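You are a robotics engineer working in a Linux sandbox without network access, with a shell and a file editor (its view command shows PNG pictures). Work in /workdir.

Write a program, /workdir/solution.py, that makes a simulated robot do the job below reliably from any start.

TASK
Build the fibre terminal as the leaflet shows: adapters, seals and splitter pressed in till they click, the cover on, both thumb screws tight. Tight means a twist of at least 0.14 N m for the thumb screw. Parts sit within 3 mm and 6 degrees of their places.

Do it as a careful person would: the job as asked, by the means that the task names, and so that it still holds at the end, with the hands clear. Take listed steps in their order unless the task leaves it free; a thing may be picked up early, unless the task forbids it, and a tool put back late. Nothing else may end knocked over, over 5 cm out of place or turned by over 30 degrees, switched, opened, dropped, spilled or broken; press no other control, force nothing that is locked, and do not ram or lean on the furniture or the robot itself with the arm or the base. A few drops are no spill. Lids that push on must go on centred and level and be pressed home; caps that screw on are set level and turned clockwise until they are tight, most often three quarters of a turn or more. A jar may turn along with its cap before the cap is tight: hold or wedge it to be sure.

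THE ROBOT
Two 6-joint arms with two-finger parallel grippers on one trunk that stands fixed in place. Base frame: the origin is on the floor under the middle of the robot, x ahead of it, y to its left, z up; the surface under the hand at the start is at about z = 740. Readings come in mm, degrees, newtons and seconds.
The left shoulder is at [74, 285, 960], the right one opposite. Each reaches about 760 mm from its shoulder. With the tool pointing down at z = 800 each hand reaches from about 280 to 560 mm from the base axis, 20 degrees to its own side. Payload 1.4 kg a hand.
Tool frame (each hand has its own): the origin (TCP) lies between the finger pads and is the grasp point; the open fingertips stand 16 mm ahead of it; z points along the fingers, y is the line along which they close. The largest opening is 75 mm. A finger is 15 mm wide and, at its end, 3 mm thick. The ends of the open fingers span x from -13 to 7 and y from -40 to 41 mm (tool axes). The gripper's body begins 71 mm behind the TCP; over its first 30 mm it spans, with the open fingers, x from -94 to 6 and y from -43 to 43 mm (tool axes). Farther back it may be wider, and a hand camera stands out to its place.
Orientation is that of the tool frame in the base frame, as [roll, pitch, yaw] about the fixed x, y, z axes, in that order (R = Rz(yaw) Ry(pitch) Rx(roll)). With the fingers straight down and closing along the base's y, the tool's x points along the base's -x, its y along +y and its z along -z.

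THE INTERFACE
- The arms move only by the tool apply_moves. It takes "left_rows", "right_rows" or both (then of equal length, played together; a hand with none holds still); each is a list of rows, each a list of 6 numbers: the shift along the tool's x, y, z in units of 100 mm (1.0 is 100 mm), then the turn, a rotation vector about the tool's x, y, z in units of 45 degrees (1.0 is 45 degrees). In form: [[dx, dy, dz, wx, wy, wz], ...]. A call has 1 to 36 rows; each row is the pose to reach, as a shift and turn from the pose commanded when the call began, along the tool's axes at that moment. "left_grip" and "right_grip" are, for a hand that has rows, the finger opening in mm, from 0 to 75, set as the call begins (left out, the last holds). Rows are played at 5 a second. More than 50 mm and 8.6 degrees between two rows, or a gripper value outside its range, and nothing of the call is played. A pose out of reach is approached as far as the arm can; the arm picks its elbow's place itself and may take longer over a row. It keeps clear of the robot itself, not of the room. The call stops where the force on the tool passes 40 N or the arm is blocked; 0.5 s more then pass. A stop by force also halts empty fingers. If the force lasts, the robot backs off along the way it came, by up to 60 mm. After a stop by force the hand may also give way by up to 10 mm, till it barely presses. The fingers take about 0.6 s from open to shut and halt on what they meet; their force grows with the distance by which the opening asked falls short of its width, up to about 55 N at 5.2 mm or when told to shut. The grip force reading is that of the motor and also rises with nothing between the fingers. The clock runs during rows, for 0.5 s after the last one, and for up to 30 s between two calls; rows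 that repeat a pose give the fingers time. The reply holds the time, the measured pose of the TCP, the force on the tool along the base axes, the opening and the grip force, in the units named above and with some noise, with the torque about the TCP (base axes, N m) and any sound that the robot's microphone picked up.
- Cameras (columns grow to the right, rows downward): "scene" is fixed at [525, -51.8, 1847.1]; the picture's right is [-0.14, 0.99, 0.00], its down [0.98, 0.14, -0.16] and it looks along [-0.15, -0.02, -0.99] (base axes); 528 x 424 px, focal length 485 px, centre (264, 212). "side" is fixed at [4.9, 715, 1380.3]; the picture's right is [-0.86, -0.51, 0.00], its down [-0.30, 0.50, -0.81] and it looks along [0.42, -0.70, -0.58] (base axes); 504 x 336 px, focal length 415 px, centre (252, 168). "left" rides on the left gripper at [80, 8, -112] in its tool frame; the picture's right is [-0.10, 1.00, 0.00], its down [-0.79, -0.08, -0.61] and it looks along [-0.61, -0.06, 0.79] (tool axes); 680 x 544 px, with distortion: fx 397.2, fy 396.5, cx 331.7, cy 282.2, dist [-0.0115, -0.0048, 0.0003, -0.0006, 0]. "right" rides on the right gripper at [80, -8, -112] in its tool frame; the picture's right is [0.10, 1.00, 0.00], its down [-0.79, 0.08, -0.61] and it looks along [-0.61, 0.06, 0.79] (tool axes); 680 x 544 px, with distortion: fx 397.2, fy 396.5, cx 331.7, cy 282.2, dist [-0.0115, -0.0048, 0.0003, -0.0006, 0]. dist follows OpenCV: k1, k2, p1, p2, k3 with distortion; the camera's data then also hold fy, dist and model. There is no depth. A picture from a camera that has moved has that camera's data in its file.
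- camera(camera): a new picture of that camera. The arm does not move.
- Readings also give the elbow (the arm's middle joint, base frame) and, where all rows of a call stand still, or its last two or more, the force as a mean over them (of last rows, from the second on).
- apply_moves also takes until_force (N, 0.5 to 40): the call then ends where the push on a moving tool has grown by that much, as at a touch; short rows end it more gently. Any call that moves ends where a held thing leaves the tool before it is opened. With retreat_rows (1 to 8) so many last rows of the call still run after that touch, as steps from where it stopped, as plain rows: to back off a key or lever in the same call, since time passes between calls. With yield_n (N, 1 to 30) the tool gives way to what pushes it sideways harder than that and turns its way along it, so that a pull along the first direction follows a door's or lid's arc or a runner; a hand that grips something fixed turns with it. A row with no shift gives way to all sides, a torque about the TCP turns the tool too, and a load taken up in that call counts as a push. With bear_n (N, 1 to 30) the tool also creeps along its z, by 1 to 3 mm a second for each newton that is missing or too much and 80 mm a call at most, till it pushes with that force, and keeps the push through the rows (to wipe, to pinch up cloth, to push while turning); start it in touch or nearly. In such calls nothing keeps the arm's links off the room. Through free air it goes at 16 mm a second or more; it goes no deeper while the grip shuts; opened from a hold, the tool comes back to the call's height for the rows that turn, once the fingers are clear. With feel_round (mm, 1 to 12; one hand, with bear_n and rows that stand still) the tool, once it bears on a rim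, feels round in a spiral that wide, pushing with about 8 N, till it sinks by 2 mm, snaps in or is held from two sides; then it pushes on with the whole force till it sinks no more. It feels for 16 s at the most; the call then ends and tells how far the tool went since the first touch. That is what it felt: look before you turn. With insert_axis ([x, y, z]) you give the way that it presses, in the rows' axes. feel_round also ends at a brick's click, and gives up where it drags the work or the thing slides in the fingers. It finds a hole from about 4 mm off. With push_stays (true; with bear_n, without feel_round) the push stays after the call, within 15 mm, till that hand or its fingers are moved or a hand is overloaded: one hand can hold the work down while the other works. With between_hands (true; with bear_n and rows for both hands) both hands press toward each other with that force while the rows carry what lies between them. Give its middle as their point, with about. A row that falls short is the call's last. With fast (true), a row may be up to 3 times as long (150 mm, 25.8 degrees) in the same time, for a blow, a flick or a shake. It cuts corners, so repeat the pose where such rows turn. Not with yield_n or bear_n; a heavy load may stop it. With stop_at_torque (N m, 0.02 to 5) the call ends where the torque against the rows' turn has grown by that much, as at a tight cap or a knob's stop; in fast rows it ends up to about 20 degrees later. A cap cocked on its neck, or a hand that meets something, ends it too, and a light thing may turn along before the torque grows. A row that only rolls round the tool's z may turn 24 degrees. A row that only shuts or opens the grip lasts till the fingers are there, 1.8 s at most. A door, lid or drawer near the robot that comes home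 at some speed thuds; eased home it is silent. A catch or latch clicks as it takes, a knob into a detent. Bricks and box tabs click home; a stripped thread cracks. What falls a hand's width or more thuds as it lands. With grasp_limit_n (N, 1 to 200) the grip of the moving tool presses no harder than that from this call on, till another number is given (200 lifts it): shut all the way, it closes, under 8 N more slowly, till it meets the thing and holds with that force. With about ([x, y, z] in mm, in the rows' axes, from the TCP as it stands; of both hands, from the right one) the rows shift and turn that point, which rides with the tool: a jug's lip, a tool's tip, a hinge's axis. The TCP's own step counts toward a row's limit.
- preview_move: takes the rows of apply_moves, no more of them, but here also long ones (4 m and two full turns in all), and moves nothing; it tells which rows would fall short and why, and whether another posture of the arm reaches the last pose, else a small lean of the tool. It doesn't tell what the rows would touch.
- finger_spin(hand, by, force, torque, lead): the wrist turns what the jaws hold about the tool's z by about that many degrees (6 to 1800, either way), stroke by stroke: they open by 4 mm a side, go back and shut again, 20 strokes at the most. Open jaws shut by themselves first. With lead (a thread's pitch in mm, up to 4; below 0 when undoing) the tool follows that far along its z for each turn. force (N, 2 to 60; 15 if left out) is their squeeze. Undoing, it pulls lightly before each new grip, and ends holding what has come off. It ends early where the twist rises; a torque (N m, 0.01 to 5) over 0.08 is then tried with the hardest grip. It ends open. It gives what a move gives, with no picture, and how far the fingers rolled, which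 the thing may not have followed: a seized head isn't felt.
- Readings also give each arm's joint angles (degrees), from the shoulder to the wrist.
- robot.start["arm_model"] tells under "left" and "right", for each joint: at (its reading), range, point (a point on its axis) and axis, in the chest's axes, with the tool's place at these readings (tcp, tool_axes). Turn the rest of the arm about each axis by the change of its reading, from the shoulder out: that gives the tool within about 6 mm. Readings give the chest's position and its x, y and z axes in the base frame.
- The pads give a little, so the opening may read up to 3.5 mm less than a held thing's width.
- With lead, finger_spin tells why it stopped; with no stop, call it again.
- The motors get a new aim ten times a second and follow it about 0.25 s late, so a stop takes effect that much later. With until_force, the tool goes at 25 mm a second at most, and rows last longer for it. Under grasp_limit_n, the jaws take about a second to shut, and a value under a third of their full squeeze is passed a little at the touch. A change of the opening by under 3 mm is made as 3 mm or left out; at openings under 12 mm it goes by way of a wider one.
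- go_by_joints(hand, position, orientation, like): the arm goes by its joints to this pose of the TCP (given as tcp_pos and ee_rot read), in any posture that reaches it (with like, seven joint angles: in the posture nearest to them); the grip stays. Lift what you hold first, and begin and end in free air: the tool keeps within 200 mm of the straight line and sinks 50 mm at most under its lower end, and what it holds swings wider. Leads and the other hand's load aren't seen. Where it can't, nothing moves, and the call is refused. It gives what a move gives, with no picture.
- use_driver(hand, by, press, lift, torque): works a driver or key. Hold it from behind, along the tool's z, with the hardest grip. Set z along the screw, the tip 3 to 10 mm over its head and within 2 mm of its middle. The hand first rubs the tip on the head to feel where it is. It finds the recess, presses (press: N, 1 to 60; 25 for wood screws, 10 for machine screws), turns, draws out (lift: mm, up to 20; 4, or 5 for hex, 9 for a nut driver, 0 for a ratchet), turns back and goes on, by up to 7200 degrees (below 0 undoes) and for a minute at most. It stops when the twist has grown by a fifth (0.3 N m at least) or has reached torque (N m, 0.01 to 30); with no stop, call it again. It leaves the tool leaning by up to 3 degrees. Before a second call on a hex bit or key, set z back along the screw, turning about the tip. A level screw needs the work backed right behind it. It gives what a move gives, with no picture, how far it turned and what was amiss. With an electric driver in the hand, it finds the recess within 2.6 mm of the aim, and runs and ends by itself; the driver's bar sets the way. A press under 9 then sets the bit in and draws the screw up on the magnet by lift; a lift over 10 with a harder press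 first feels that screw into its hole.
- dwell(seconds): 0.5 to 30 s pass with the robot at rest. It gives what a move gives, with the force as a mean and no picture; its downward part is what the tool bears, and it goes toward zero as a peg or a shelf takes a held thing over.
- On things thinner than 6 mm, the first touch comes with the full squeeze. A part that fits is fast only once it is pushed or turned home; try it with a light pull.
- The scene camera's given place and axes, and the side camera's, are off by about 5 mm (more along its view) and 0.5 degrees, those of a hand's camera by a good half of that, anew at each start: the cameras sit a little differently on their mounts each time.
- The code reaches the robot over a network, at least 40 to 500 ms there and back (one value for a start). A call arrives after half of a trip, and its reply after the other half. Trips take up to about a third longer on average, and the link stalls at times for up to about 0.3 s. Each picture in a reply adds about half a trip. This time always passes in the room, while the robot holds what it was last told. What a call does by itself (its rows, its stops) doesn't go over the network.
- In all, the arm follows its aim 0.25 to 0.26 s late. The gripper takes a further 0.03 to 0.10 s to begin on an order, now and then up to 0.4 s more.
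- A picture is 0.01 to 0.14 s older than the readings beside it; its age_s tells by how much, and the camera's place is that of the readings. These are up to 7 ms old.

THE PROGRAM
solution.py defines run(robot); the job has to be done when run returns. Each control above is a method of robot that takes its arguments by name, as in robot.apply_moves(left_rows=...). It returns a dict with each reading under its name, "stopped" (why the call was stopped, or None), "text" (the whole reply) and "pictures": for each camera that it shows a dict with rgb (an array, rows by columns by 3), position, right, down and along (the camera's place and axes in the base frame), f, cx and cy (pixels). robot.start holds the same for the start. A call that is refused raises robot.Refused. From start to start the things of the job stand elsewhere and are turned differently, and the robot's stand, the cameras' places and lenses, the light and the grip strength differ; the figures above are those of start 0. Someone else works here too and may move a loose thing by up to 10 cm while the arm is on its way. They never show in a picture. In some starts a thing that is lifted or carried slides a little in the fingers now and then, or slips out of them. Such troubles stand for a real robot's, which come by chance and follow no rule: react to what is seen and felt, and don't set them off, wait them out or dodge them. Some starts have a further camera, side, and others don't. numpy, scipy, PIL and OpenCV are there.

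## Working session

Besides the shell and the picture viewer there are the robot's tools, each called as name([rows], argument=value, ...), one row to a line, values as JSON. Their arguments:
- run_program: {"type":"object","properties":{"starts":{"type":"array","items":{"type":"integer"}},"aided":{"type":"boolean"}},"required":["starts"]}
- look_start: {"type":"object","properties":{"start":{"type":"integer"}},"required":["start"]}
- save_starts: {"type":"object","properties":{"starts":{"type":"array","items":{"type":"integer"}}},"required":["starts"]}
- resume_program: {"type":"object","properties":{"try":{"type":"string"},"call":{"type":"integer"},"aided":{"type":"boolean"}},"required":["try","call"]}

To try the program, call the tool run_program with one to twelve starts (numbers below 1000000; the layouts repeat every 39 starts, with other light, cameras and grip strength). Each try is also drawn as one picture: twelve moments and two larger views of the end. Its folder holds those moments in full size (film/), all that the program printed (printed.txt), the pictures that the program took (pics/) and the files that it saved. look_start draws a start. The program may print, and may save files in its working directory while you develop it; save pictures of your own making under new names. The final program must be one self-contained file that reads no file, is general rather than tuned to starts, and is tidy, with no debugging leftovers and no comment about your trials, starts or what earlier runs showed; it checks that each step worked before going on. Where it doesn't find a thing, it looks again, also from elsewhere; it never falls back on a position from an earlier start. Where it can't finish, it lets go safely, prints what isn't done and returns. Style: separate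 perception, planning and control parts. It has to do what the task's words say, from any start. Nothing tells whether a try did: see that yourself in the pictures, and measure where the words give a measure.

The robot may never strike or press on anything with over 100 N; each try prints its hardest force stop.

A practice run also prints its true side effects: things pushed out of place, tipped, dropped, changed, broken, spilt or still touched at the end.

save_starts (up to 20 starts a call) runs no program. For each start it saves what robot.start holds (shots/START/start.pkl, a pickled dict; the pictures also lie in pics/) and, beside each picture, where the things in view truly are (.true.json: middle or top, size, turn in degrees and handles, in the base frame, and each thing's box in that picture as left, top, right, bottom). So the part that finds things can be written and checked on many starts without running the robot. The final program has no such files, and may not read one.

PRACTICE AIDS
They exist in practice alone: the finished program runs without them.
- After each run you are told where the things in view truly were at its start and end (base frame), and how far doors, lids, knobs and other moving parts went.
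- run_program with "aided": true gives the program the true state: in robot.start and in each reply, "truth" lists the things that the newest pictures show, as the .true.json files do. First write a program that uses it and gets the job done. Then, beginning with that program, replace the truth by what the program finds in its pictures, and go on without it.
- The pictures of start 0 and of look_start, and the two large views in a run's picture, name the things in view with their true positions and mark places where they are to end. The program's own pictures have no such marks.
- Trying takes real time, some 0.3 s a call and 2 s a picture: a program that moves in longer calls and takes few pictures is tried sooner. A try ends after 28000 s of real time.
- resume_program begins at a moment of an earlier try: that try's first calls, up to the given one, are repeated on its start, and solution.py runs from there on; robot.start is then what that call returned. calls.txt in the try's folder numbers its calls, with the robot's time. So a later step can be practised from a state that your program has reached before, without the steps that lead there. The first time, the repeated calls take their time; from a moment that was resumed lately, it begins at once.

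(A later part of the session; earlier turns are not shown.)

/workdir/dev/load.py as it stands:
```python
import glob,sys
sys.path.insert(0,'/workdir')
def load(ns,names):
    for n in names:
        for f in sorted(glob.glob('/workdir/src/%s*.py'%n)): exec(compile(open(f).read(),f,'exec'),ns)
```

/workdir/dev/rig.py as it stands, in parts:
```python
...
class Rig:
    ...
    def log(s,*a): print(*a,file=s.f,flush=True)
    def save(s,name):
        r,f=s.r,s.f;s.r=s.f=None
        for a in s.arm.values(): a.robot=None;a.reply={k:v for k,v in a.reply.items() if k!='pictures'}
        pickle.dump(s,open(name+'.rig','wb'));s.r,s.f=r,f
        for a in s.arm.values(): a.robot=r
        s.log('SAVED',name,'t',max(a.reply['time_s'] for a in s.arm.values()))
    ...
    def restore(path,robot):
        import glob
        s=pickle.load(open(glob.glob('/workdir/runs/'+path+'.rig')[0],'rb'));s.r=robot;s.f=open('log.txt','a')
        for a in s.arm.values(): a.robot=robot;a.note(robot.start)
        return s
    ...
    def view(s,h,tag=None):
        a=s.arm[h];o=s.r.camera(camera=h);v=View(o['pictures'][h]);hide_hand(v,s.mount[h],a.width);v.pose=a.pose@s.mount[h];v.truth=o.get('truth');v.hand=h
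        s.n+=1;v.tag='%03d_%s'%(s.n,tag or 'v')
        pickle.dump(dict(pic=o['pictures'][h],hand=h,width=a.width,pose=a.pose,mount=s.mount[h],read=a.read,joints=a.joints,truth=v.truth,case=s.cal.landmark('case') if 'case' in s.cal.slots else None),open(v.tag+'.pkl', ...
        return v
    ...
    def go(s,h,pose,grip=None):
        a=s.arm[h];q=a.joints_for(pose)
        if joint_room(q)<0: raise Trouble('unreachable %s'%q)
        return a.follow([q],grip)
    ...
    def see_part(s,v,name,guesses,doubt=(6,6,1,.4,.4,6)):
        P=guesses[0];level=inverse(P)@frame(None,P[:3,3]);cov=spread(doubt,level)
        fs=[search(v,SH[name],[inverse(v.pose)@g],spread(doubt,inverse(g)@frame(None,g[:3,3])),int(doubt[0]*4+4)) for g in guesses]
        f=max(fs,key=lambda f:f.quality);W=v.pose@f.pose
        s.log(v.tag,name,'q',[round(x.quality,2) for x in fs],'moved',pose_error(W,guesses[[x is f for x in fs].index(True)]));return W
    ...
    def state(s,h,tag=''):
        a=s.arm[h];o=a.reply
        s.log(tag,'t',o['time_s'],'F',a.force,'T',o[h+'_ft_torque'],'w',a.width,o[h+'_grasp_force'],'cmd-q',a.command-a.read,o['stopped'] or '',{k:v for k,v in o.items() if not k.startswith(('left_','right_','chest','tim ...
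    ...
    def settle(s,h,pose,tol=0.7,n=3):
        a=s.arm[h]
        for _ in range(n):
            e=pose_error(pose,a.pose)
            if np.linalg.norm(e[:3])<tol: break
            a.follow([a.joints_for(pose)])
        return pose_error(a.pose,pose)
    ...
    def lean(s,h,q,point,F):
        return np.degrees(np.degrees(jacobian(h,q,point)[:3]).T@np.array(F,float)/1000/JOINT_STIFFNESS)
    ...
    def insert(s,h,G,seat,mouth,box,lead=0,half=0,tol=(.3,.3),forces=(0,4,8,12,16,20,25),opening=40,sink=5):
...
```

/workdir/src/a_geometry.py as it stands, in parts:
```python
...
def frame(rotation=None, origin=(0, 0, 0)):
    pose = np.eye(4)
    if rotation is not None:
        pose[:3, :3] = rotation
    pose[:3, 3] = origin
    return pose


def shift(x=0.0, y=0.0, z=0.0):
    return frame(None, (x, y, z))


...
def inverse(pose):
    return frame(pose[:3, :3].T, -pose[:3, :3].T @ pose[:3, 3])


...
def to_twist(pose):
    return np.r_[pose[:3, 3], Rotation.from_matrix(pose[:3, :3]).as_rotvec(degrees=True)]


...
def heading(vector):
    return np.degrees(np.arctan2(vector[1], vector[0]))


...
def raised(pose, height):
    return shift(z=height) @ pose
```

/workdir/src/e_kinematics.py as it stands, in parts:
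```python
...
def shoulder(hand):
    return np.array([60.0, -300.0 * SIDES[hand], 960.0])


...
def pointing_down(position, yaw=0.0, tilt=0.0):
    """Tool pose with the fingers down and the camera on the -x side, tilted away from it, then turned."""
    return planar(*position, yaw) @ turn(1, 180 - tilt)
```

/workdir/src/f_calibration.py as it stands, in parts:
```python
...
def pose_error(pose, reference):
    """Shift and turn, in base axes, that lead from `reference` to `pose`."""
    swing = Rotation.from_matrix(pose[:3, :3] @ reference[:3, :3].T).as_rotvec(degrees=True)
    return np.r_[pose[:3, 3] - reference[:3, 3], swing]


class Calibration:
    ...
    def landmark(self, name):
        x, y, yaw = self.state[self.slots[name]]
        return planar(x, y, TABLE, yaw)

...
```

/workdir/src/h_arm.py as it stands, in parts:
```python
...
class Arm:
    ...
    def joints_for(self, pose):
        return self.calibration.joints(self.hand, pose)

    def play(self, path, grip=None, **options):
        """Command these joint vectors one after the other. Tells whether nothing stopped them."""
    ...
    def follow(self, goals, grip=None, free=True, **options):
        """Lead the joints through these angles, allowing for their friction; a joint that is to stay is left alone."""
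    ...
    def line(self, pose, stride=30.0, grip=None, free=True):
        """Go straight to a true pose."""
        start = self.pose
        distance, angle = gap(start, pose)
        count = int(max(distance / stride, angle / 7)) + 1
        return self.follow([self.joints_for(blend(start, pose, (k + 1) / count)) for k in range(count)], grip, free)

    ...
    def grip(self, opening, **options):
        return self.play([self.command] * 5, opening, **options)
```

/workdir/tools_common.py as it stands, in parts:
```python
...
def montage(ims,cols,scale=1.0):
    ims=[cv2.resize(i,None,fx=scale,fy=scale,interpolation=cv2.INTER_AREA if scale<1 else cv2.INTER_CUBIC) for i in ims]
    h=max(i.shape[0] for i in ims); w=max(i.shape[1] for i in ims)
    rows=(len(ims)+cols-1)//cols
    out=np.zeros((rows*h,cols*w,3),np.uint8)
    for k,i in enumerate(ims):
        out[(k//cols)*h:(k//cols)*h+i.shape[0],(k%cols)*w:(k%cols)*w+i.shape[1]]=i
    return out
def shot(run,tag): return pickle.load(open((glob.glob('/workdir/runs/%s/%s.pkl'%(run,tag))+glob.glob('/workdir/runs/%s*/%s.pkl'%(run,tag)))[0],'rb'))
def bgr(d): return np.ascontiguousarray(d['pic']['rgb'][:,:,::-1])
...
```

resume_program(try="022_start12", call=99, aided=true)

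```text
start 12: the program ran to its end; ended at 201 s after 52 calls; force stops 0; side effects: none; picture: runs/024_start12/film.png
truly, at the start (base frame, mm): terminal case middle [425.0, 37.0, 758.0], turned -95.0 degrees; slack spool middle [566.0, -94.0, 749.0], turned 178.0 degrees; desiccant capsule middle [453.0, -148.0, 749.0], turned -147.0 degrees; splice deck middle [301.0, 242.0, 746.0], turned -90.0 degrees; terminal cover middle [476.0, 303.0, 757.0], turned 0.0 degrees; flanged adapter middle [492.0, -355.0, 745.0], turned 98.0 degrees; flanged adapter middle [252.0, -175.0, 745.0], turned -89.0 degrees; flanged adapter middle [300.0, -251.0, 745.0], turned 66.0 degrees; flanged adapter middle [355.0, -128.0, 745.0], turned -98.0 degrees; cable seal middle [340.0, -341.0, 746.0], turned -86.0 degrees; cable seal middle [371.0, -197.0, 746.0], turned -87.0 degrees; splitter cassette middle [423.0, -367.0, 748.0], turned 165.0 degrees; thumb screw middle [279.0, 102.0, 750.0], turned -55.0 degrees; thumb screw middle [240.0, 222.0, 750.0], turned -20.0 degrees; screw holder middle [280.0, 10.0, 749.0], turned -90.0 degrees
truly, at the end (base frame, mm): terminal case middle [424.0, 38.0, 758.0], turned -95.0 degrees; slack spool middle [566.0, -94.0, 749.0], turned 178.0 degrees; desiccant capsule middle [453.0, -148.0, 749.0], turned -147.0 degrees; splice deck middle [424.0, 38.0, 769.0], turned -96.0 degrees; terminal cover middle [425.0, 37.0, 787.0], turned -95.0 degrees; flanged adapter middle [492.0, -355.0, 745.0], turned 98.0 degrees; flanged adapter middle [252.0, -175.0, 745.0], turned -89.0 degrees; flanged adapter middle [300.0, -251.0, 745.0], turned 66.0 degrees; flanged adapter middle [355.0, -128.0, 745.0], turned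 -98.0 degrees; cable seal middle [340.0, -341.0, 746.0], turned -86.0 degrees; cable seal middle [371.0, -197.0, 746.0], turned -87.0 degrees; splitter cassette middle [423.0, -367.0, 748.0], turned 165.0 degrees; thumb screw middle [431.0, 106.0, 788.0], turned -5.0 degrees; thumb screw middle [240.0, 222.0, 750.0], turned -20.0 degrees; screw holder middle [280.0, 10.0, 749.0], turned -90.0 degrees; leaflet middle [742.0, -37.0, 873.0], turned -81.0 degrees
```

```bash
cd /workdir && cut -c1-420 runs/024_start12/log.txt
```

```text
025_fresh thumb screw q [0.86, 0.3] moved [-0.06 -3.32 -0.07 -0.03  0.05  0.71]
choose (np.float64(14.548269809478796), 5, 6)
026_part thumb screw q [0.94] moved [-1.02  0.44  0.92 -0.05  0.07 -0.35]
 settle [ 0.28  0.69 -0.04 -0.04  0.09 -0.01]
027_part thumb screw q [0.94] moved [ 0.92 -0.1   0.72 -0.02  0.03 -0.08]
 settle [-0.82 -0.25 -0.12  0.16  0.22 -0.12]
closed t 147.5 F [ 2.  -1.  -0.3] T [-0.05, 0.01, -0.01] w 20.6 54.6 cmd-q [-0.23 -0.03 -0.46  0.31  0.34 -0.12]  {"left joints allow a turn about the tool's z of": [190.0, -50.0]}
 G [-11.21  -1.32   7.36 -57.95  58.14 -75.51]
lifted t 148.8 F [ 0.5 -0.9 -0.7] T [-0.02, -0.01, 0.05] w 20.6 55.1 cmd-q [ 0.03 -0.06 -0.58  0.29  0.22 -0.11]  {"left joints allow a turn about the tool's z of": [190.0, -50.0]}
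028_held held thumb screw q 0.84 n 70 moved(tool) [ 0.66  0.07 -0.22  0.01  0.93 -0.09] sd [0.07 0.46 0.18 0.71 0.37 0.49]
put [-1.95 -1.32  1.92 -0.06  0.38 -0.05]
029_fresh thumb screw q [0.85, 0.33] moved [-2.36  1.18 -0.31 -0.02 -0.01  0.25]
rolled [-1.86 -1.68 -0.24 -0.07 -0.04  0.25]
choose (np.float64(13.5), 0, 6)
pick [-16.47  38.65 110.13  19.91  51.35 -72.24] place [  4.69  48.74 103.55  27.94  40.    89.71] dir in case [ 0.77 -0.   -0.64]
030_part thumb screw q [0.93] moved [ 1.41 -1.28  0.4  -0.05 -0.03 -0.04]
 settle [-0.3  -0.01  0.39 -0.11  0.29  0.17]
031_part thumb screw q [0.92] moved [ 0.26 -1.01  0.1  -0.02 -0.01 -0.17]
 settle [ 0.38  0.49  0.55  0.14 -0.17 -0.2 ]
closed t 175.6 F [-0.3  0.8  2. ] T [0.07, 0.06, 0.02] w 20.6 55.0 cmd-q [ 0.28  0.46 -0.19 -0.37  0.33 -0.04]  {"left joints allow a turn about the tool's z of": [40.0, -200.0]}
 G [ -8.19   0.35  18.08 -97.37  97.65 -45.82]
lifted t 177.1 F [ 5.4  3.3 -2.9] T [0.0, -0.03, -0.02] w 20.6 54.9 cmd-q [-0.05 -0.13 -0.7  -0.11 -0.05  0.45]  {"left joints allow a turn about the tool's z of": [40.0, -200.0]}
032_held held thumb screw q 0.94 n 39 moved(tool) [-0.65 -0.05  0.17  0.03  0.28  0.02] sd [0.12 0.23 0.42 1.61 0.49 0.49]
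[0.22 0.09] [1.35 0.11 2.46]
dip [-1.99 -0.26 -3.83] [-1.5 -0.8  0.8]
down -8 [ 1.4   0.39 -6.83] [-0.4 -0.5 -0.1] None
down -14 [  0.87   0.26 -12.31] [0.9 0.3 1.8] None
down -20 [  0.62  -0.01 -13.07] [-2.2  1.6  4.4] None
[{'name': 'terminal cover', 'centre': [425.0, 37.0, 787.0], 'size': [190.0, 140.0, 35.0], 'yaw': -95.0, 'tilt': 0, 'foot_top_z': [770.0, 805.0], 'handles': [[425.0, 37.0, 795.0]]}, {'name': 'thumb screw', 'centre': [431.0, 106.0, 788.0], 'size': [22.0, 21.0, 30.0], 'yaw': -5.0, 'tilt': 0, 'foot_top_z': [773.0, 803.0]}, {'name': 'thumb screw', 'centre': [240.0, 222.0, 750.0], 'size': [22.0, 21.0, 30.0], 'yaw': -20.0, 
SAVED screw t 200.2
```

```bash
cd /workdir && python3 - <<'E'
from tools_common import *
ims=[bgr(shot('024_start12',t)) for t in ('032_held','033_hover','035_down','036_left')]
cv2.imwrite('tmp/a.png',montage([i[60:440,90:590] for i in ims],2,1.2))
d=shot('024_start12','035_down');print([t for t in d['truth'] if 'screw' in t['name']])
E
tail -3 runs/024_start12/calls.txt
```

```text
[{'name': 'thumb screw', 'centre': [431.0, 106.0, 788.0], 'size': [22.0, 21.0, 30.0], 'yaw': -5.0, 'tilt': 0, 'foot_top_z': [773.0, 803.0]}, {'name': 'thumb screw', 'centre': [240.0, 222.0, 750.0], 'size': [22.0, 21.0, 30.0], 'yaw': -20.0, 'tilt': 90, 'foot_top_z': [740.0, 761.0]}, {'name': 'screw holder', 'centre': [280.0, 10.0, 749.0], 'size': [90.0, 32.0, 19.0], 'yaw': -90.0, 'tilt': 0, 'foot_top_z': [740.0, 759.0]}]
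149 198.3 s apply_moves
150 200.2 s apply_moves
151 200.4 s camera
```

View /workdir/tmp/a.png

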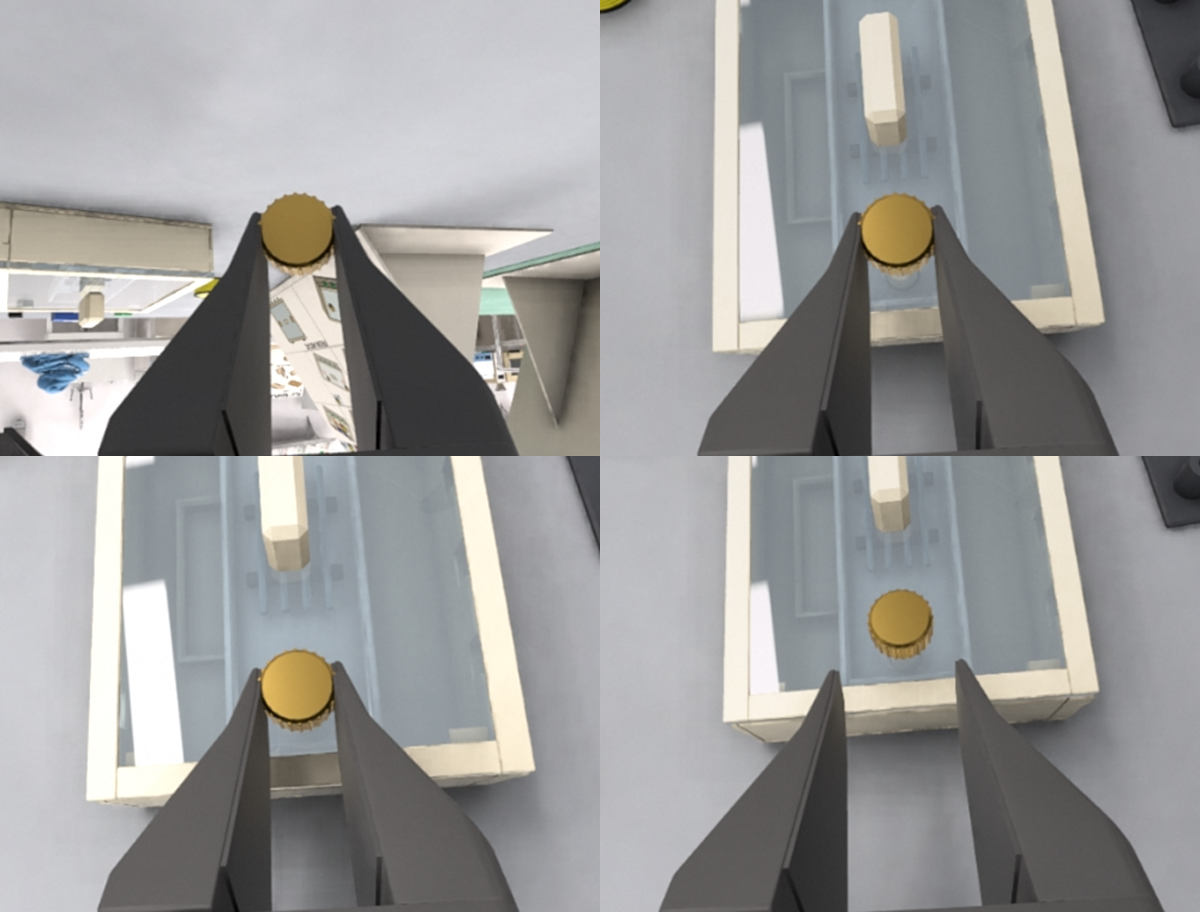

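```bash
cd /workdir && cat > solution.py <<'E'
import sys,traceback; sys.path.insert(0,'/workdir/dev')
from rig import *
def run(robot):
    h='left';g=Rig.restore('024_start12/screw',robot);a=g.arm[h];C=lambda:g.cal.landmark('case');N='thumb screw'
    def main():
        S=C()@shift(-68,0,47);rad=heading(S[:3,3]-shoulder(h))
        tool=lambda S,yaw,dz=0:pointing_down(S[:3,3]+[0,0,6+16+dz],rad+yaw)
        g.go(h,raised(a.pose,40));g.go(h,tool(S,0,60),34);a.line(tool(S,0,25));v=g.view(h,'over')
        g.see_part(v,'terminal cover',[C()@shift(z=30.5)],(2,2,1,.4,.4,1));S=g.see_part(v,N,[S],(2,2,1.5,2,2,6));g.log('S',to_twist(inverse(C())@S));S=frame(None,S[:3,3])
        for k in range(9):
            a.follow([a.joints_for(tool(S,y,0 if k else min(20,(60-y)/3))) for y in np.linspace(-60 if k else 0,60,16)],grip=34);g.settle(h,tool(S,60),0.8)
            a.grip(0,grasp_limit_n=15);g.state(h,'grip');T0=a.pose
            ys=np.linspace(60,-60,17)[1:]
            for part in np.split(ys,4):
                Q=[a.joints_for(tool(S,y)) for y in part];p=[q+a.droop+g.lean(h,q,(0,0,0),(0,0,-6)) for q in Q]
                ok=a.play(p+p[-1:],stop_at_torque=0.2);o=a.reply
                g.log('  ',k,part[-1],'T',o[h+'_ft_torque'],'F',a.force,'lag',a.command-a.read,'e',pose_error(a.pose,tool(S,part[-1])),o['stopped'] or '',o.get('heard',''))
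                if not ok: break
            a.grip(34);v=g.view(h,'turned');g.log([(t['centre'],t['yaw']) for t in v.truth if t['name'] in (N,'terminal cover')])
            if not ok: break
    try: main()
    except Exception: g.log(traceback.format_exc()[-400:])
    g.save('turned')
E
```

```text
(no output)
```

resume_program(try="024_start12", call=151, aided=true)

```text
start 12: the program ran to its end; ended at 368 s after 87 calls; force stops 0; side effects: tb lid is still touched; picture: runs/025_start12/film.png
truly, at the start (base frame, mm): terminal case middle [425.0, 37.0, 758.0], turned -95.0 degrees; slack spool middle [566.0, -94.0, 749.0], turned 178.0 degrees; desiccant capsule middle [453.0, -148.0, 749.0], turned -147.0 degrees; splice deck middle [301.0, 242.0, 746.0], turned -90.0 degrees; terminal cover middle [476.0, 303.0, 757.0], turned 0.0 degrees; flanged adapter middle [492.0, -355.0, 745.0], turned 98.0 degrees; flanged adapter middle [252.0, -175.0, 745.0], turned -89.0 degrees; flanged adapter middle [300.0, -251.0, 745.0], turned 66.0 degrees; flanged adapter middle [355.0, -128.0, 745.0], turned -98.0 degrees; cable seal middle [340.0, -341.0, 746.0], turned -86.0 degrees; cable seal middle [371.0, -197.0, 746.0], turned -87.0 degrees; splitter cassette middle [423.0, -367.0, 748.0], turned 165.0 degrees; thumb screw middle [279.0, 102.0, 750.0], turned -55.0 degrees; thumb screw middle [240.0, 222.0, 750.0], turned -20.0 degrees; screw holder middle [280.0, 10.0, 749.0], turned -90.0 degrees
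truly, at the end (base frame, mm): terminal case middle [424.0, 39.0, 758.0], turned -95.0 degrees; slack spool middle [566.0, -94.0, 749.0], turned 178.0 degrees; desiccant capsule middle [453.0, -148.0, 749.0], turned -147.0 degrees; splice deck middle [424.0, 39.0, 769.0], turned -95.0 degrees; terminal cover middle [425.0, 38.0, 787.0], turned -95.0 degrees; flanged adapter middle [492.0, -355.0, 745.0], turned 98.0 degrees; flanged adapter middle [252.0, -175.0, 745.0], turned -89.0 degrees; flanged adapter middle [300.0, -251.0, 745.0], turned 66.0 degrees; flanged adapter middle [355.0, -128.0, 745.0], turned -98.0 degrees; cable seal middle [340.0, -341.0, 746.0], turned -86.0 degrees; cable seal middle [371.0, -197.0, 746.0], turned -87.0 degrees; splitter cassette middle [423.0, -367.0, 748.0], turned 165.0 degrees; thumb screw middle [431.0, 106.0, 785.0], turned 9.0 degrees; thumb screw middle [240.0, 222.0, 750.0], turned -20.0 degrees; screw holder middle [280.0, 10.0, 749.0], turned -90.0 degrees; leaflet middle [742.0, -37.0, 873.0], turned -81.0 degrees
```

```bash
cd /workdir && cut -c1-250 runs/025_start12/log.txt | grep -v "^grip"; grep "^grip" runs/025_start12/log.txt | head -2 | cut -c1-200
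```

```text
037_over terminal cover q [0.81] moved [0.23 0.52 0.43 0.09 0.12 0.16]
037_over thumb screw q [0.96] moved [ 0.38  0.31 -1.09 -0.46 -0.21 -1.71]
S [-68.34   0.35  45.91   0.25  -0.44  -1.71]
   0 30.0 T [0.04, -0.01, 0.03] F [ 0.8 -0.3  5.4] lag [ 0.05  2.13 -0.26 -0.23  1.12 -0.6 ] e [ 1.76  0.35 -1.42 -0.24 -0.24  0.81]  
   0 0.0 T [0.05, -0.05, 0.06] F [-1.9  0.6  4.7] lag [ 0.11  2.12 -0.22 -0.38  0.73 -0.59] e [ 1.52 -0.15 -1.42 -0.53 -0.11  0.87]  
   0 -30.0 T [0.16, 0.12, 0.11] F [ 5.7 -4.6  3.9] lag [ 0.22  1.97  0.19 -0.48  0.3  -0.65] e [ 1.58 -0.26 -0.99 -0.68  0.16  1.07]  
   0 -60.0 T [0.04, -0.09, 0.05] F [ 1.5 -0.5  5.6] lag [ 0.02  1.55  0.88 -0.72 -0.09 -0.73] e [ 0.16 -1.46 -1.44 -0.52  0.69  1.  ]  
[([425.0, 37.0, 787.0], -95.0), ([431.0, 105.0, 787.0], -124.0), ([240.0, 222.0, 750.0], -20.0)]
   1 30.0 T [-0.08, 0.01, 0.03] F [-1.7  0.9  4.1] lag [ 0.06  1.81  0.26 -0.93  1.16 -0.69] e [ 0.58  0.64 -1.09 -0.15  0.06  0.92]  
   1 0.0 T [0.02, -0.04, 0.03] F [-0.9  0.7  5.4] lag [ 0.11  1.98 -0.03 -0.7   0.72 -0.78] e [ 0.43  0.15 -1.21 -0.48 -0.04  1.07]  
   1 -30.0 T [0.06, 0.05, 0.05] F [ 5.9 -2.8  3.6] lag [ 0.18  1.78  0.44 -0.92  0.21 -0.47] e [ 0.5   0.44 -0.84 -0.51  0.27  0.87]  
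   1 -60.0 T [0.09, 0.04, 0.08] F [ 4.7 -3.   5.2] lag [-0.06  1.63  0.76 -0.66 -0.46 -0.62] e [-0.23 -0.81 -0.85 -0.36  0.34  0.82]  
[([425.0, 37.0, 787.0], -95.0), ([431.0, 105.0, 787.0], 119.0), ([240.0, 222.0, 750.0], -20.0)]
   2 30.0 T [-0.02, 0.09, 0.04] F [-1.6  1.4  5.5] lag [ 0.05  2.07 -0.08 -0.67  1.11 -0.62] e [ 0.38  0.64 -0.49 -0.14 -0.04  0.82]  
   2 0.0 T [0.04, 0.01, 0.06] F [-1.9  2.   5.2] lag [ 0.1   2.23 -0.35 -0.46  0.72 -0.51] e [ 0.32  0.15 -0.61 -0.53 -0.11  0.77]  
   2 -30.0 T [0.0, -0.01, 0.04] F [-2.9  2.3  6.7] lag [-0.01  1.76  0.47 -1.02  0.1  -0.38] e [-0.26 -0.55 -0.62 -0.33  0.38  0.57]  
   2 -60.0 T [0.04, 0.05, 0.01] F [ 3.3 -2.1  7.9] lag [-0.04  1.98  0.23 -0.24 -0.59 -0.43] e [-0.24 -0.41 -0.35 -0.35  0.15  0.62]  
[([425.0, 37.0, 787.0], -95.0), ([431.0, 105.0, 787.0], 0.0), ([240.0, 222.0, 750.0], -20.0)]
   3 30.0 T [0.02, -0.08, 0.07] F [-8.3  2.8  4.4] lag [ 0.22  1.85  0.08 -0.74  1.03 -0.55] e [ 1.05  2.23 -1.45 -0.05  0.06  1.02]  
   3 0.0 T [0.22, -0.07, 0.11] F [ 1.4 -1.3  5. ] lag [ 0.31  2.06 -0.19 -0.55  0.78 -0.41] e [ 0.99  1.63 -1.19 -0.57  0.03  0.97]  
   3 -30.0 T [0.03, 0.08, 0.06] F [ 2.5 -2.   6. ] lag [ 0.06  1.71  0.43 -0.91  0.06 -0.62] e [-0.08  0.12 -1.22 -0.34  0.36  0.97]  
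   3 -60.0 T [-0.01, -0.04, 0.02] F [-1.9  0.1  4.4] lag [-0.05  1.72  0.42 -0.33 -0.38 -0.83] e [-0.83 -0.56 -1.52 -0.41  0.38  1.11]  
[([425.0, 37.0, 787.0], -95.0), ([431.0, 106.0, 787.0], -120.0), ([240.0, 222.0, 750.0], -20.0)]
   4 30.0 T [-0.03, -0.05, 0.06] F [-1.3  1.2  5.3] lag [ 0.18  1.79  0.25 -1.01  1.46 -0.47] e [ 0.17  1.02 -0.89 -0.35  0.36  0.83]  
   4 0.0 T [-0.03, -0.05, 0.04] F [-1.5  1.   4.3] lag [ 0.1   1.76  0.33 -1.25  0.69 -0.78] e [-0.39  0.54 -0.95 -0.27  0.41  1.08]  
   4 -30.0 T [0.06, 0.09, 0.02] F [ 1.9 -0.9  5.6] lag [ 0.11  1.73  0.47 -1.06  0.04 -0.73] e [-0.17  0.63 -0.8  -0.25  0.4   1.07]  
   4 -60.0 T [0.07, 0.02, 0.03] F [ 1.3 -1.4  5.5] lag [-0.05  1.98  0.04 -0.03 -0.59 -0.6 ] e [-0.64 -0.01 -1.14 -0.36  0.14  0.82]  
[([425.0, 37.0, 787.0], -95.0), ([431.0, 106.0, 786.0], 121.0), ([240.0, 222.0, 750.0], -20.0)]
   5 30.0 T [0.12, -0.04, 0.07] F [-7.8  1.6  4.7] lag [ 0.29  2.08 -0.26 -0.79  1.24 -0.58] e [ 0.16  2.42 -0.84 -0.05  0.26  0.92]  
   5 0.0 T [0.15, 0.02, 0.04] F [ 0.2 -0.8  4.6] lag [ 0.22  1.92  0.04 -1.22  0.89 -0.49] e [-0.55  1.22 -0.72 -0.28  0.55  0.78]  
   5 -30.0 T [-0.07, -0.03, 0.04] F [ 1.5 -0.6  6.8] lag [ 0.13  1.9   0.13 -0.95  0.09 -0.54] e [-0.55  0.68 -0.79 -0.22  0.5   0.77]  
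   5 -60.0 T [0.07, 0.13, -0.01] F [ 4.4 -2.6  5.4] lag [-0.01  1.96  0.16 -0.38 -0.56 -0.78] e [-0.72  0.07 -0.5  -0.16  0.33  0.91]  
[([425.0, 37.0, 787.0], -95.0), ([431.0, 106.0, 786.0], 3.0), ([240.0, 222.0, 750.0], -20.0)]
   6 30.0 T [-0.07, -0.02, 0.04] F [-3.   0.7  4.1] lag [ 0.07  1.97 -0.54 -0.58  1.13 -0.74] e [-0.8   1.46 -2.73  0.05  0.26  0.82]  
   6 0.0 T [0.0, -0.03, 0.07] F [-1.3  0.5  4.2] lag [ 0.19  1.67 -0.07 -1.09  0.77 -0.56] e [-0.64  1.44 -2.9  -0.14  0.59  0.78]  
   6 -30.0 T [0.04, 0.0, 0.02] F [ 2.9 -1.8  4.8] lag [ 0.23  1.56  0.21 -1.1   0.15 -0.68] e [-0.65  1.53 -2.73 -0.1   0.74  0.96]  
   6 -60.0 T [0.06, -0.03, 0.1] F [-4.9  3.   6.1] lag [ 0.25  1.66  0.   -0.3  -0.54 -0.35] e [-0.24  2.17 -3.14 -0.07  0.56  0.7 ]  
[([425.0, 37.0, 787.0], -95.0), ([431.0, 106.0, 786.0], -117.0), ([240.0, 222.0, 750.0], -20.0)]
   7 30.0 T [0.0, -0.03, 0.01] F [-1.2  1.2  4.3] lag [ 0.09  1.91 -0.59 -0.62  1.28 -0.44] e [-1.49  1.65 -3.2   0.05  0.47  0.52]  
   7 0.0 T [0.03, -0.01, -0.01] F [ 2.8 -1.   3.3] lag [ 0.2   1.83 -0.43 -0.83  0.82 -0.77] e [-1.23  1.44 -3.2  -0.14  0.57  0.98]  
   7 -30.0 T [0.01, -0.02, 0.05] F [ 2.4 -0.9  5.4] lag [ 0.16  1.43  0.29 -1.28  0.07 -0.36] e [-1.17  1.65 -3.18  0.13  0.92  0.56]  
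   7 -60.0 T [-0.01, 0.0, 0.04] F [ 2.7 -1.3  4.2] lag [ 0.1   1.46  0.29 -0.69 -0.63 -0.31] e [-0.88  1.57 -3.18  0.23  0.76  0.49]  
[([425.0, 38.0, 787.0], -95.0), ([430.0, 106.0, 786.0], 127.0), ([240.0, 222.0, 750.0], -20.0)]
   8 30.0 T [-0.06, -0.01, 0.05] F [-2.8  1.2  5.7] lag [ 0.09  2.17 -0.28 -0.84  1.07 -0.48] e [ 0.08  1.34 -0.54  0.05  0.17  0.62]  
   8 0.0 T [-0.03, 0.02, 0.04] F [-1.7  2.5  4.8] lag [ 0.1   2.09 -0.14 -1.03  0.57 -0.41] e [ 0.15  0.84 -0.52 -0.11  0.24  0.58]  
   8 -30.0 T [0.06, 0.01, 0.05] F [ 1.5 -1.2  5.7] lag [ 0.17  2.04  0.05 -1.    0.19 -0.5 ] e [-0.27  0.53 -0.29 -0.3   0.51  0.77]  
   8 -60.0 T [0.05, 0.11, 0.06] F [ 2.  -1.5  6.2] lag [ 0.09  2.    0.1  -0.5  -0.4  -0.67] e [-0.7   0.31 -0.69 -0.25  0.53  0.91]  
[([425.0, 38.0, 787.0], -95.0), ([431.0, 106.0, 785.0], 9.0), ([240.0, 222.0, 750.0], -20.0)]
SAVED turned t 367.1
grip t 215.7 F [ 0.1 -0.3  0.8] T [0.08, 0.01, 0.0] w 19.9 14.6 cmd-q [-0.09  0.66 -0.83  0.31  0.21 -0.07]  {"left joints allow a turn about the tool's z of": [180.0, -60.0]}
grip t 233.7 F [ 2.4 -1.3 -0.3] T [0.06, 0.06, 0.0] w 21.0 9.7 cmd-q [-0.15 -0.14 -0.24 -0.19  0.29 -0.14]  {"left joints allow a turn about the tool's z of": [180.0, -60.0]}
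```

```bash
cd /workdir
tail -1 runs/025_start12/calls.txt; cat > solution.py <<'E'
import sys,traceback; sys.path.insert(0,'/workdir/dev')
from rig import *
def run(robot):
    h='left';g=Rig.restore('025_start12/turned',robot);a=g.arm[h];C=lambda:g.cal.landmark('case');N='thumb screw'
    def main():
        S=C()@shift(-68,0,44);rad=heading(S[:3,3]-shoulder(h))
        tool=lambda S,yaw,dz=0:pointing_down(S[:3,3]+[0,0,7+16+dz],rad+yaw)
        v=g.view(h,'over');S=g.see_part(v,N,[S],(2,2,1.5,2,2,6));g.log('S',to_twist(inverse(C())@S));S=frame(None,S[:3,3])
        def to(ys,F,**kw):
            Q=[a.joints_for(tool(S,y)) for y in ys];p=[q+a.droop+g.lean(h,q,(0,0,0),(0,0,-F)) for q in Q]
            ok=a.play(p+p[-1:],**kw);o=a.reply
            g.log('  ',k,'%.0f'%ys[-1],'T',o[h+'_ft_torque'][2],'F',a.force,'lag7 %.2f'%(a.command-a.read)[5],'e',pose_error(a.pose,tool(S,ys[-1]))[[2,5]],o['stopped'] or '',o.get('heard',''));return ok
        for k in range(9):
            a.follow([a.joints_for(tool(S,y)) for y in np.linspace(-60,60,16)],grip=34);g.settle(h,tool(S,60),0.8)
            a.grip(0,grasp_limit_n=25);hit=False
            for y in np.arange(50,-61,-10.):
                to([y+5,y],8)
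                if abs((a.command-a.read)[5])>1.3: hit=True;break
            if hit:
                for _ in range(25):
                    y-=1.5;to([y],8)
                    if abs((a.command-a.read)[5])>3.0: break
                y+=3;to([y],0)
            a.grip(34);v=g.view(h,'turned');g.log([(t['centre'],t['yaw']) for t in v.truth if t['name'] in (N,'terminal cover')])
            if hit: break
        a.line(raised(a.pose,25));v=g.view(h,'over');S=g.see_part(v,N,[S],(2,2,1.5,2,2,6));g.log('S',to_twist(inverse(C())@S))
    try: main()
    except Exception: g.log(traceback.format_exc()[-400:])
    g.save('tight')
E
```

```text
238 367.3 s camera
```

resume_program(try="025_start12", call=238, aided=true)

```text
start 12: the program ran to its end; ended at 613 s after 166 calls; force stops 0; side effects: none; picture: runs/026_start12/film.png
truly, at the start (base frame, mm): terminal case middle [425.0, 37.0, 758.0], turned -95.0 degrees; slack spool middle [566.0, -94.0, 749.0], turned 178.0 degrees; desiccant capsule middle [453.0, -148.0, 749.0], turned -147.0 degrees; splice deck middle [301.0, 242.0, 746.0], turned -90.0 degrees; terminal cover middle [476.0, 303.0, 757.0], turned 0.0 degrees; flanged adapter middle [492.0, -355.0, 745.0], turned 98.0 degrees; flanged adapter middle [252.0, -175.0, 745.0], turned -89.0 degrees; flanged adapter middle [300.0, -251.0, 745.0], turned 66.0 degrees; flanged adapter middle [355.0, -128.0, 745.0], turned -98.0 degrees; cable seal middle [340.0, -341.0, 746.0], turned -86.0 degrees; cable seal middle [371.0, -197.0, 746.0], turned -87.0 degrees; splitter cassette middle [423.0, -367.0, 748.0], turned 165.0 degrees; thumb screw middle [279.0, 102.0, 750.0], turned -55.0 degrees; thumb screw middle [240.0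, 222.0, 750.0], turned -20.0 degrees; screw holder middle [280.0, 10.0, 749.0], turned -90.0 degrees
truly, at the end (base frame, mm): terminal case middle [425.0, 38.0, 758.0], turned -96.0 degrees; slack spool middle [566.0, -94.0, 749.0], turned 178.0 degrees; desiccant capsule middle [453.0, -148.0, 749.0], turned -147.0 degrees; splice deck middle [425.0, 39.0, 769.0], turned -96.0 degrees; terminal cover middle [425.0, 38.0, 787.0], turned -95.0 degrees; flanged adapter middle [492.0, -355.0, 745.0], turned 98.0 degrees; flanged adapter middle [252.0, -175.0, 745.0], turned -89.0 degrees; flanged adapter middle [300.0, -251.0, 745.0], turned 66.0 degrees; flanged adapter middle [355.0, -128.0, 745.0], turned -98.0 degrees; cable seal middle [340.0, -341.0, 746.0], turned -86.0 degrees; cable seal middle [371.0, -197.0, 746.0], turned -87.0 degrees; splitter cassette middle [423.0, -367.0, 748.0], turned 165.0 degrees; thumb screw middle [432.0, 106.0, 783.0], turned 25.0 degrees; thumb screw middle [240.0, 222.0, 750.0], turned -20.0 degrees; screw holder middle [280.0, 10.0, 749.0], turned -90.0 degrees; leaflet middle [742.0, -37.0, 873.0], turned -81.0 degrees
```

```bash
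cd /workdir && cut -c1-150 runs/026_start12/log.txt | grep -v "^   " ; cut -c1-150 runs/026_start12/log.txt | tail -34
```

```text
047_over thumb screw q [0.86] moved [ 0.1  -0.27 -0.66 -2.18 -0.8   0.17]
S [-67.74   0.12  43.34   0.98  -2.11   0.17]
[([425.0, 38.0, 787.0], -95.0), ([431.0, 106.0, 785.0], -110.0), ([240.0, 222.0, 750.0], -20.0)]
[([425.0, 38.0, 787.0], -95.0), ([431.0, 106.0, 785.0], 130.0), ([240.0, 222.0, 750.0], -20.0)]
[([425.0, 38.0, 787.0], -95.0), ([431.0, 106.0, 785.0], 17.0), ([240.0, 222.0, 750.0], -20.0)]
[([425.0, 38.0, 787.0], -95.0), ([431.0, 106.0, 784.0], -100.0), ([240.0, 222.0, 750.0], -20.0)]
[([425.0, 38.0, 787.0], -95.0), ([432.0, 105.0, 784.0], 139.0), ([240.0, 222.0, 750.0], -20.0)]
[([425.0, 38.0, 787.0], -95.0), ([432.0, 106.0, 784.0], 20.0), ([240.0, 222.0, 750.0], -20.0)]
[([425.0, 37.0, 787.0], -96.0), ([432.0, 105.0, 784.0], -95.0), ([240.0, 222.0, 750.0], -20.0)]
[([425.0, 38.0, 787.0], -96.0), ([432.0, 105.0, 783.0], 146.0), ([240.0, 222.0, 750.0], -20.0)]
[([425.0, 38.0, 787.0], -96.0), ([432.0, 106.0, 783.0], 25.0), ([240.0, 222.0, 750.0], -20.0)]
057_over thumb screw q [0.97] moved [ 1.36  0.48 -0.98 -0.14  0.12 -4.26]
S [-68.33   1.44  42.36  -0.2   -0.03  90.62]
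SAVED tight t 612.6
   6 -30 T 0.11 F [ 6.7 -4.5  6.1] lag7 -0.45 e [-1.85  0.67]  
   6 -40 T 0.07 F [ 2.4 -0.2  7.5] lag7 -0.38 e [-2.27  0.58]  
   6 -50 T 0.0 F [0.5 0.3 6.7] lag7 -0.40 e [-2.55  0.6 ]  
   6 -60 T 0.05 F [ 2.  -1.   6.8] lag7 -0.57 e [-2.56  0.91]  
[([425.0, 37.0, 787.0], -96.0), ([432.0, 105.0, 784.0], -95.0), ([240.0, 222.0, 750.0], -20.0)]
   7 50 T 0.06 F [-3.   1.1  6.7] lag7 -0.36 e [-0.59  0.45]  
   7 40 T 0.04 F [-1.7  0.9  7.2] lag7 -0.42 e [-0.58  0.53]  
   7 30 T 0.04 F [-2.7  1.8  6.6] lag7 -0.45 e [-0.59  0.52]  
   7 20 T 0.03 F [-2.9  2.1  7. ] lag7 -0.50 e [-0.7  0.7]  
   7 10 T 0.06 F [-0.9  1.8  7.5] lag7 -0.68 e [-0.78  0.79]  
   7 0 T 0.03 F [-1.1  0.3  7.2] lag7 -0.59 e [-0.98  0.78]  
   7 -10 T 0.05 F [ 1.3 -0.6  7.6] lag7 -0.72 e [-0.93  0.87]  
   7 -20 T 0.08 F [ 1.9 -1.4  8. ] lag7 -0.51 e [-0.87  0.67]  
   7 -30 T 0.03 F [ 2.6 -2.   7.8] lag7 -0.48 e [-0.83  0.77]  
   7 -40 T 0.05 F [ 1.8 -1.4  7.9] lag7 -0.73 e [-0.84  0.98]  
   7 -50 T 0.07 F [ 1.8 -0.5  7. ] lag7 -0.48 e [-0.99  0.69]  
   7 -60 T 0.02 F [ 2.1 -0.4  7.4] lag7 -0.63 e [-0.8  1. ]  
[([425.0, 38.0, 787.0], -96.0), ([432.0, 105.0, 783.0], 146.0), ([240.0, 222.0, 750.0], -20.0)]
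   8 50 T 0.0 F [ 1.1 -0.5  6.8] lag7 -0.76 e [-1.06  0.94]  
   8 40 T -0.01 F [-7.3  3.9  7.8] lag7 -0.71 e [-1.44  0.83]  
   8 30 T 0.03 F [-2.5  0.9  7.1] lag7 -0.81 e [-1.32  1.01]  
   8 20 T 0.04 F [-2.5  0.8  6. ] lag7 -0.78 e [-1.26  1.  ]  
   8 10 T 0.11 F [ 3.3 -1.7  5.3] lag7 -0.69 e [-0.9   0.89]  
   8 0 T 0.02 F [ 2.5 -0.3  8.8] lag7 -0.74 e [-1.17  0.88]  
   8 -10 T 0.06 F [ 2.4 -1.5  7.6] lag7 -0.67 e [-1.21  0.87]  
   8 -20 T 0.06 F [ 0.4 -0.5  7.4] lag7 -0.57 e [-1.25  0.77]  
   8 -30 T 0.04 F [ 1.7 -0.7  6.1] lag7 -0.49 e [-1.    0.67]  
   8 -40 T 0.11 F [0.1 1.3 7.1] lag7 -0.50 e [-1.11  0.88]  
   8 -50 T 0.04 F [ 3.4 -2.   7.8] lag7 -0.48 e [-1.4  0.8]  
   8 -60 T 0.12 F [ 6.4 -4.1  5.3] lag7 -0.46 e [-1.41  1.01]  
[([425.0, 38.0, 787.0], -96.0), ([432.0, 106.0, 783.0], 25.0), ([240.0, 222.0, 750.0], -20.0)]
057_over thumb screw q [0.97] moved [ 1.36  0.48 -0.98 -0.14  0.12 -4.26]
S [-68.33   1.44  42.36  -0.2   -0.03  90.62]
SAVED tight t 612.6
```

```bash
cd /workdir && tail -1 runs/026_start12/calls.txt; sed -i "s#025_start12/turned#026_start12/tight#; s#shift(-68,0,44)#shift(-68,0,42)#" solution.py
```

```text
404 612.8 s camera
```

resume_program(try="026_start12", call=404, aided=true)

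```text
start 12: the program ran to its end; ended at 658 s after 37 calls; force stops 0; side effects: none; picture: runs/027_start12/film.png
truly, at the start (base frame, mm): terminal case middle [425.0, 37.0, 758.0], turned -95.0 degrees; slack spool middle [566.0, -94.0, 749.0], turned 178.0 degrees; desiccant capsule middle [453.0, -148.0, 749.0], turned -147.0 degrees; splice deck middle [301.0, 242.0, 746.0], turned -90.0 degrees; terminal cover middle [476.0, 303.0, 757.0], turned 0.0 degrees; flanged adapter middle [492.0, -355.0, 745.0], turned 98.0 degrees; flanged adapter middle [252.0, -175.0, 745.0], turned -89.0 degrees; flanged adapter middle [300.0, -251.0, 745.0], turned 66.0 degrees; flanged adapter middle [355.0, -128.0, 745.0], turned -98.0 degrees; cable seal middle [340.0, -341.0, 746.0], turned -86.0 degrees; cable seal middle [371.0, -197.0, 746.0], turned -87.0 degrees; splitter cassette middle [423.0, -367.0, 748.0], turned 165.0 degrees; thumb screw middle [279.0, 102.0, 750.0], turned -55.0 degrees; thumb screw middle [240.0, 222.0, 750.0], turned -20.0 degrees; screw holder middle [280.0, 10.0, 749.0], turned -90.0 degrees
truly, at the end (base frame, mm): terminal case middle [425.0, 38.0, 758.0], turned -96.0 degrees; slack spool middle [566.0, -94.0, 749.0], turned 178.0 degrees; desiccant capsule middle [453.0, -148.0, 749.0], turned -147.0 degrees; splice deck middle [425.0, 39.0, 769.0], turned -96.0 degrees; terminal cover middle [425.0, 38.0, 787.0], turned -96.0 degrees; flanged adapter middle [492.0, -355.0, 745.0], turned 98.0 degrees; flanged adapter middle [252.0, -175.0, 745.0], turned -89.0 degrees; flanged adapter middle [300.0, -251.0, 745.0], turned 66.0 degrees; flanged adapter middle [355.0, -128.0, 745.0], turned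 -98.0 degrees; cable seal middle [340.0, -341.0, 746.0], turned -86.0 degrees; cable seal middle [371.0, -197.0, 746.0], turned -87.0 degrees; splitter cassette middle [423.0, -367.0, 748.0], turned 165.0 degrees; thumb screw middle [432.0, 106.0, 783.0], turned -33.0 degrees; thumb screw middle [240.0, 222.0, 750.0], turned -20.0 degrees; screw holder middle [280.0, 10.0, 749.0], turned -90.0 degrees; leaflet middle [742.0, -37.0, 873.0], turned -81.0 degrees
```

```bash
cd /workdir && cut -c1-150 runs/027_start12/log.txt | grep -c "^\[" ; cut -c1-150 runs/027_start12/log.txt | tail -34
```

```text
1
   0 50 T 0.1 F [-7.3  3.   6.8] lag7 -0.60 e [-1.51  0.73]  
   0 40 T -0.01 F [-2.   0.9  6.6] lag7 -0.70 e [-1.56  0.83]  
   0 30 T 0.06 F [-2.6  0.4  6.3] lag7 -1.00 e [-1.73  1.22]  
   0 20 T 0.08 F [-2.2  0.7  7.1] lag7 -1.48 e [-1.87  1.71]  
   0 18 T 0.14 F [-2.6  1.1  6. ] lag7 -1.26 e [-1.9   1.51]  
   0 17 T 0.13 F [0.5 0.9 6.8] lag7 -1.46 e [-1.88  1.7 ]  
   0 16 T 0.19 F [-2.1  1.1  6.9] lag7 -1.47 e [-1.97  1.8 ]  
   0 14 T 0.16 F [ 2.1 -2.1  6.6] lag7 -1.43 e [-1.85  1.8 ]  
   0 12 T 0.11 F [-2.1  1.2  6. ] lag7 -1.66 e [-2.04  2.  ]  
   0 11 T 0.18 F [ 2.2 -0.7  7.3] lag7 -1.89 e [-1.95  2.3 ]  
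   0 10 T 0.21 F [ 2.7 -2.6  5.5] lag7 -1.63 e [-1.8   2.09]  
   0 8 T 0.18 F [-2.1  0.3  6.2] lag7 -1.96 e [-2.05  2.39]  
   0 6 T 0.18 F [ 1.8 -2.   7.1] lag7 -1.89 e [-1.97  2.29]  
   0 5 T 0.19 F [-1.9  0.4  5.1] lag7 -1.79 e [-2.15  2.18]  
   0 4 T 0.19 F [-0.6 -0.9  5.9] lag7 -1.72 e [-2.04  2.18]  
   0 2 T 0.21 F [-2.1 -0.2  6. ] lag7 -1.80 e [-2.14  2.28]  
   0 0 T 0.2 F [-2.   1.1  6.1] lag7 -1.88 e [-2.13  2.38]  
   0 -1 T 0.23 F [ 0.2 -0.9  5.5] lag7 -1.93 e [-2.09  2.48]  
   0 -2 T 0.24 F [-0.9  0.   5.8] lag7 -2.01 e [-2.15  2.58]  
   0 -4 T 0.24 F [-3.3  1.2  6.5] lag7 -1.99 e [-2.17  2.57]  
   0 -6 T 0.25 F [-2.2  1.7  5.5] lag7 -2.10 e [-2.02  2.67]  
   0 -7 T 0.24 F [-2.9  1.5  5.9] lag7 -2.16 e [-2.15  2.77]  
   0 -8 T 0.22 F [-4.6  3.2  7.7] lag7 -2.07 e [-2.17  2.57]  
   0 -10 T 0.22 F [ 2.1 -1.9  5.7] lag7 -1.96 e [-2.17  2.47]  
   0 -12 T 0.27 F [ 0.2 -0.4  5.6] lag7 -1.79 e [-2.28  2.27]  
   0 -13 T 0.21 F [ 2.  -1.1  6.1] lag7 -1.75 e [-2.29  2.27]  
   0 -14 T 0.2 F [ 0.2 -0.3  6.7] lag7 -1.72 e [-2.31  2.17]  
   0 -16 T 0.2 F [ 2.7 -1.7  6.4] lag7 -1.87 e [-2.37  2.37]  
   0 -18 T 0.22 F [ 1.4 -1.7  5.8] lag7 -1.97 e [-2.35  2.47]  
   0 -14 T -0.04 F [ 6.9 -4.6  0. ] lag7 0.58 e [-0.84 -0.29]  
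[([425.0, 38.0, 787.0], -96.0), ([432.0, 106.0, 783.0], -33.0), ([240.0, 222.0, 750.0], -20.0)]
060_over thumb screw q [0.97] moved [ 1.41 -0.19 -0.46  0.07 -0.17 -0.15]
S [-67.59   2.58  40.76   0.2   -0.07  94.73]
SAVED tight t 657.5
```

```bash
cd /workdir
tail -1 runs/027_start12/calls.txt; cat > solution.py <<'E'
import sys,traceback; sys.path.insert(0,'/workdir/dev')
from rig import *
def run(robot):
    h='left';g=Rig.restore('027_start12/tight',robot);a=g.arm[h];C=lambda:g.cal.landmark('case');N='thumb screw'
    def main():
        S=C()@shift(-68,0,42);rad=heading(S[:3,3]-shoulder(h))
        tool=lambda S,yaw,dz=0:pointing_down(S[:3,3]+[0,0,7+16+dz],rad+yaw)
        a.line(tool(S,60,25));v=g.view(h,'over');S=g.see_part(v,N,[S],(2,2,1.5,2,2,6));g.log('S',to_twist(inverse(C())@S));S=frame(None,S[:3,3])
        def to(ys,F,**kw):
            Q=[a.joints_for(tool(S,y)) for y in ys];p=[q+a.droop+g.lean(h,q,(0,0,0),(0,0,-F)) for q in Q]
            ok=a.play(p+p[-1:],**kw);o=a.reply
            g.log('  %.0f'%ys[-1],'T',o[h+'_ft_torque'][2],'lag7 %.2f'%(a.command-a.read)[5],o['stopped'] or '',o.get('heard',''));return ok
        a.line(tool(S,60));g.settle(h,tool(S,60),0.8);a.grip(0,grasp_limit_n=200)
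        for k,y in enumerate(np.arange(55,-61,-5.)):
            to([y],10)
            if k%4==3: v=g.view(h,'t');g.log([(t['centre'],t['yaw']) for t in v.truth if t['name'] in (N,'terminal cover')][:2])
            if 'heard' in a.reply: break
        a.grip(34);a.line(raised(a.pose,50))
    try: main()
    except Exception: g.log(traceback.format_exc()[-400:])
E
```

```text
441 657.7 s camera
```

resume_program(try="027_start12", call=441, aided=true)

```text
start 12: the program ran to its end; ended at 699 s after 39 calls; force stops 0; side effects: none; picture: runs/028_start12/film.png
truly, at the start (base frame, mm): terminal case middle [425.0, 37.0, 758.0], turned -95.0 degrees; slack spool middle [566.0, -94.0, 749.0], turned 178.0 degrees; desiccant capsule middle [453.0, -148.0, 749.0], turned -147.0 degrees; splice deck middle [301.0, 242.0, 746.0], turned -90.0 degrees; terminal cover middle [476.0, 303.0, 757.0], turned 0.0 degrees; flanged adapter middle [492.0, -355.0, 745.0], turned 98.0 degrees; flanged adapter middle [252.0, -175.0, 745.0], turned -89.0 degrees; flanged adapter middle [300.0, -251.0, 745.0], turned 66.0 degrees; flanged adapter middle [355.0, -128.0, 745.0], turned -98.0 degrees; cable seal middle [340.0, -341.0, 746.0], turned -86.0 degrees; cable seal middle [371.0, -197.0, 746.0], turned -87.0 degrees; splitter cassette middle [423.0, -367.0, 748.0], turned 165.0 degrees; thumb screw middle [279.0, 102.0, 750.0], turned -55.0 degrees; thumb screw middle [240.0, 222.0, 750.0], turned -20.0 degrees; screw holder middle [280.0, 10.0, 749.0], turned -90.0 degrees
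truly, at the end (base frame, mm): terminal case middle [424.0, 40.0, 758.0], turned -97.0 degrees; slack spool middle [566.0, -94.0, 749.0], turned 178.0 degrees; desiccant capsule middle [453.0, -148.0, 749.0], turned -147.0 degrees; splice deck middle [423.0, 40.0, 769.0], turned -97.0 degrees; terminal cover middle [424.0, 39.0, 787.0], turned -97.0 degrees; flanged adapter middle [492.0, -355.0, 745.0], turned 98.0 degrees; flanged adapter middle [252.0, -175.0, 745.0], turned -89.0 degrees; flanged adapter middle [300.0, -251.0, 745.0], turned 66.0 degrees; flanged adapter middle [355.0, -128.0, 745.0], turned -98.0 degrees; cable seal middle [340.0, -341.0, 746.0], turned -86.0 degrees; cable seal middle [371.0, -197.0, 746.0], turned -87.0 degrees; splitter cassette middle [423.0, -367.0, 748.0], turned 165.0 degrees; thumb screw middle [432.0, 107.0, 783.0], turned -65.0 degrees; thumb screw middle [240.0, 222.0, 750.0], turned -20.0 degrees; screw holder middle [280.0, 10.0, 749.0], turned -90.0 degrees; leaflet middle [742.0, -37.0, 873.0], turned -81.0 degrees
```

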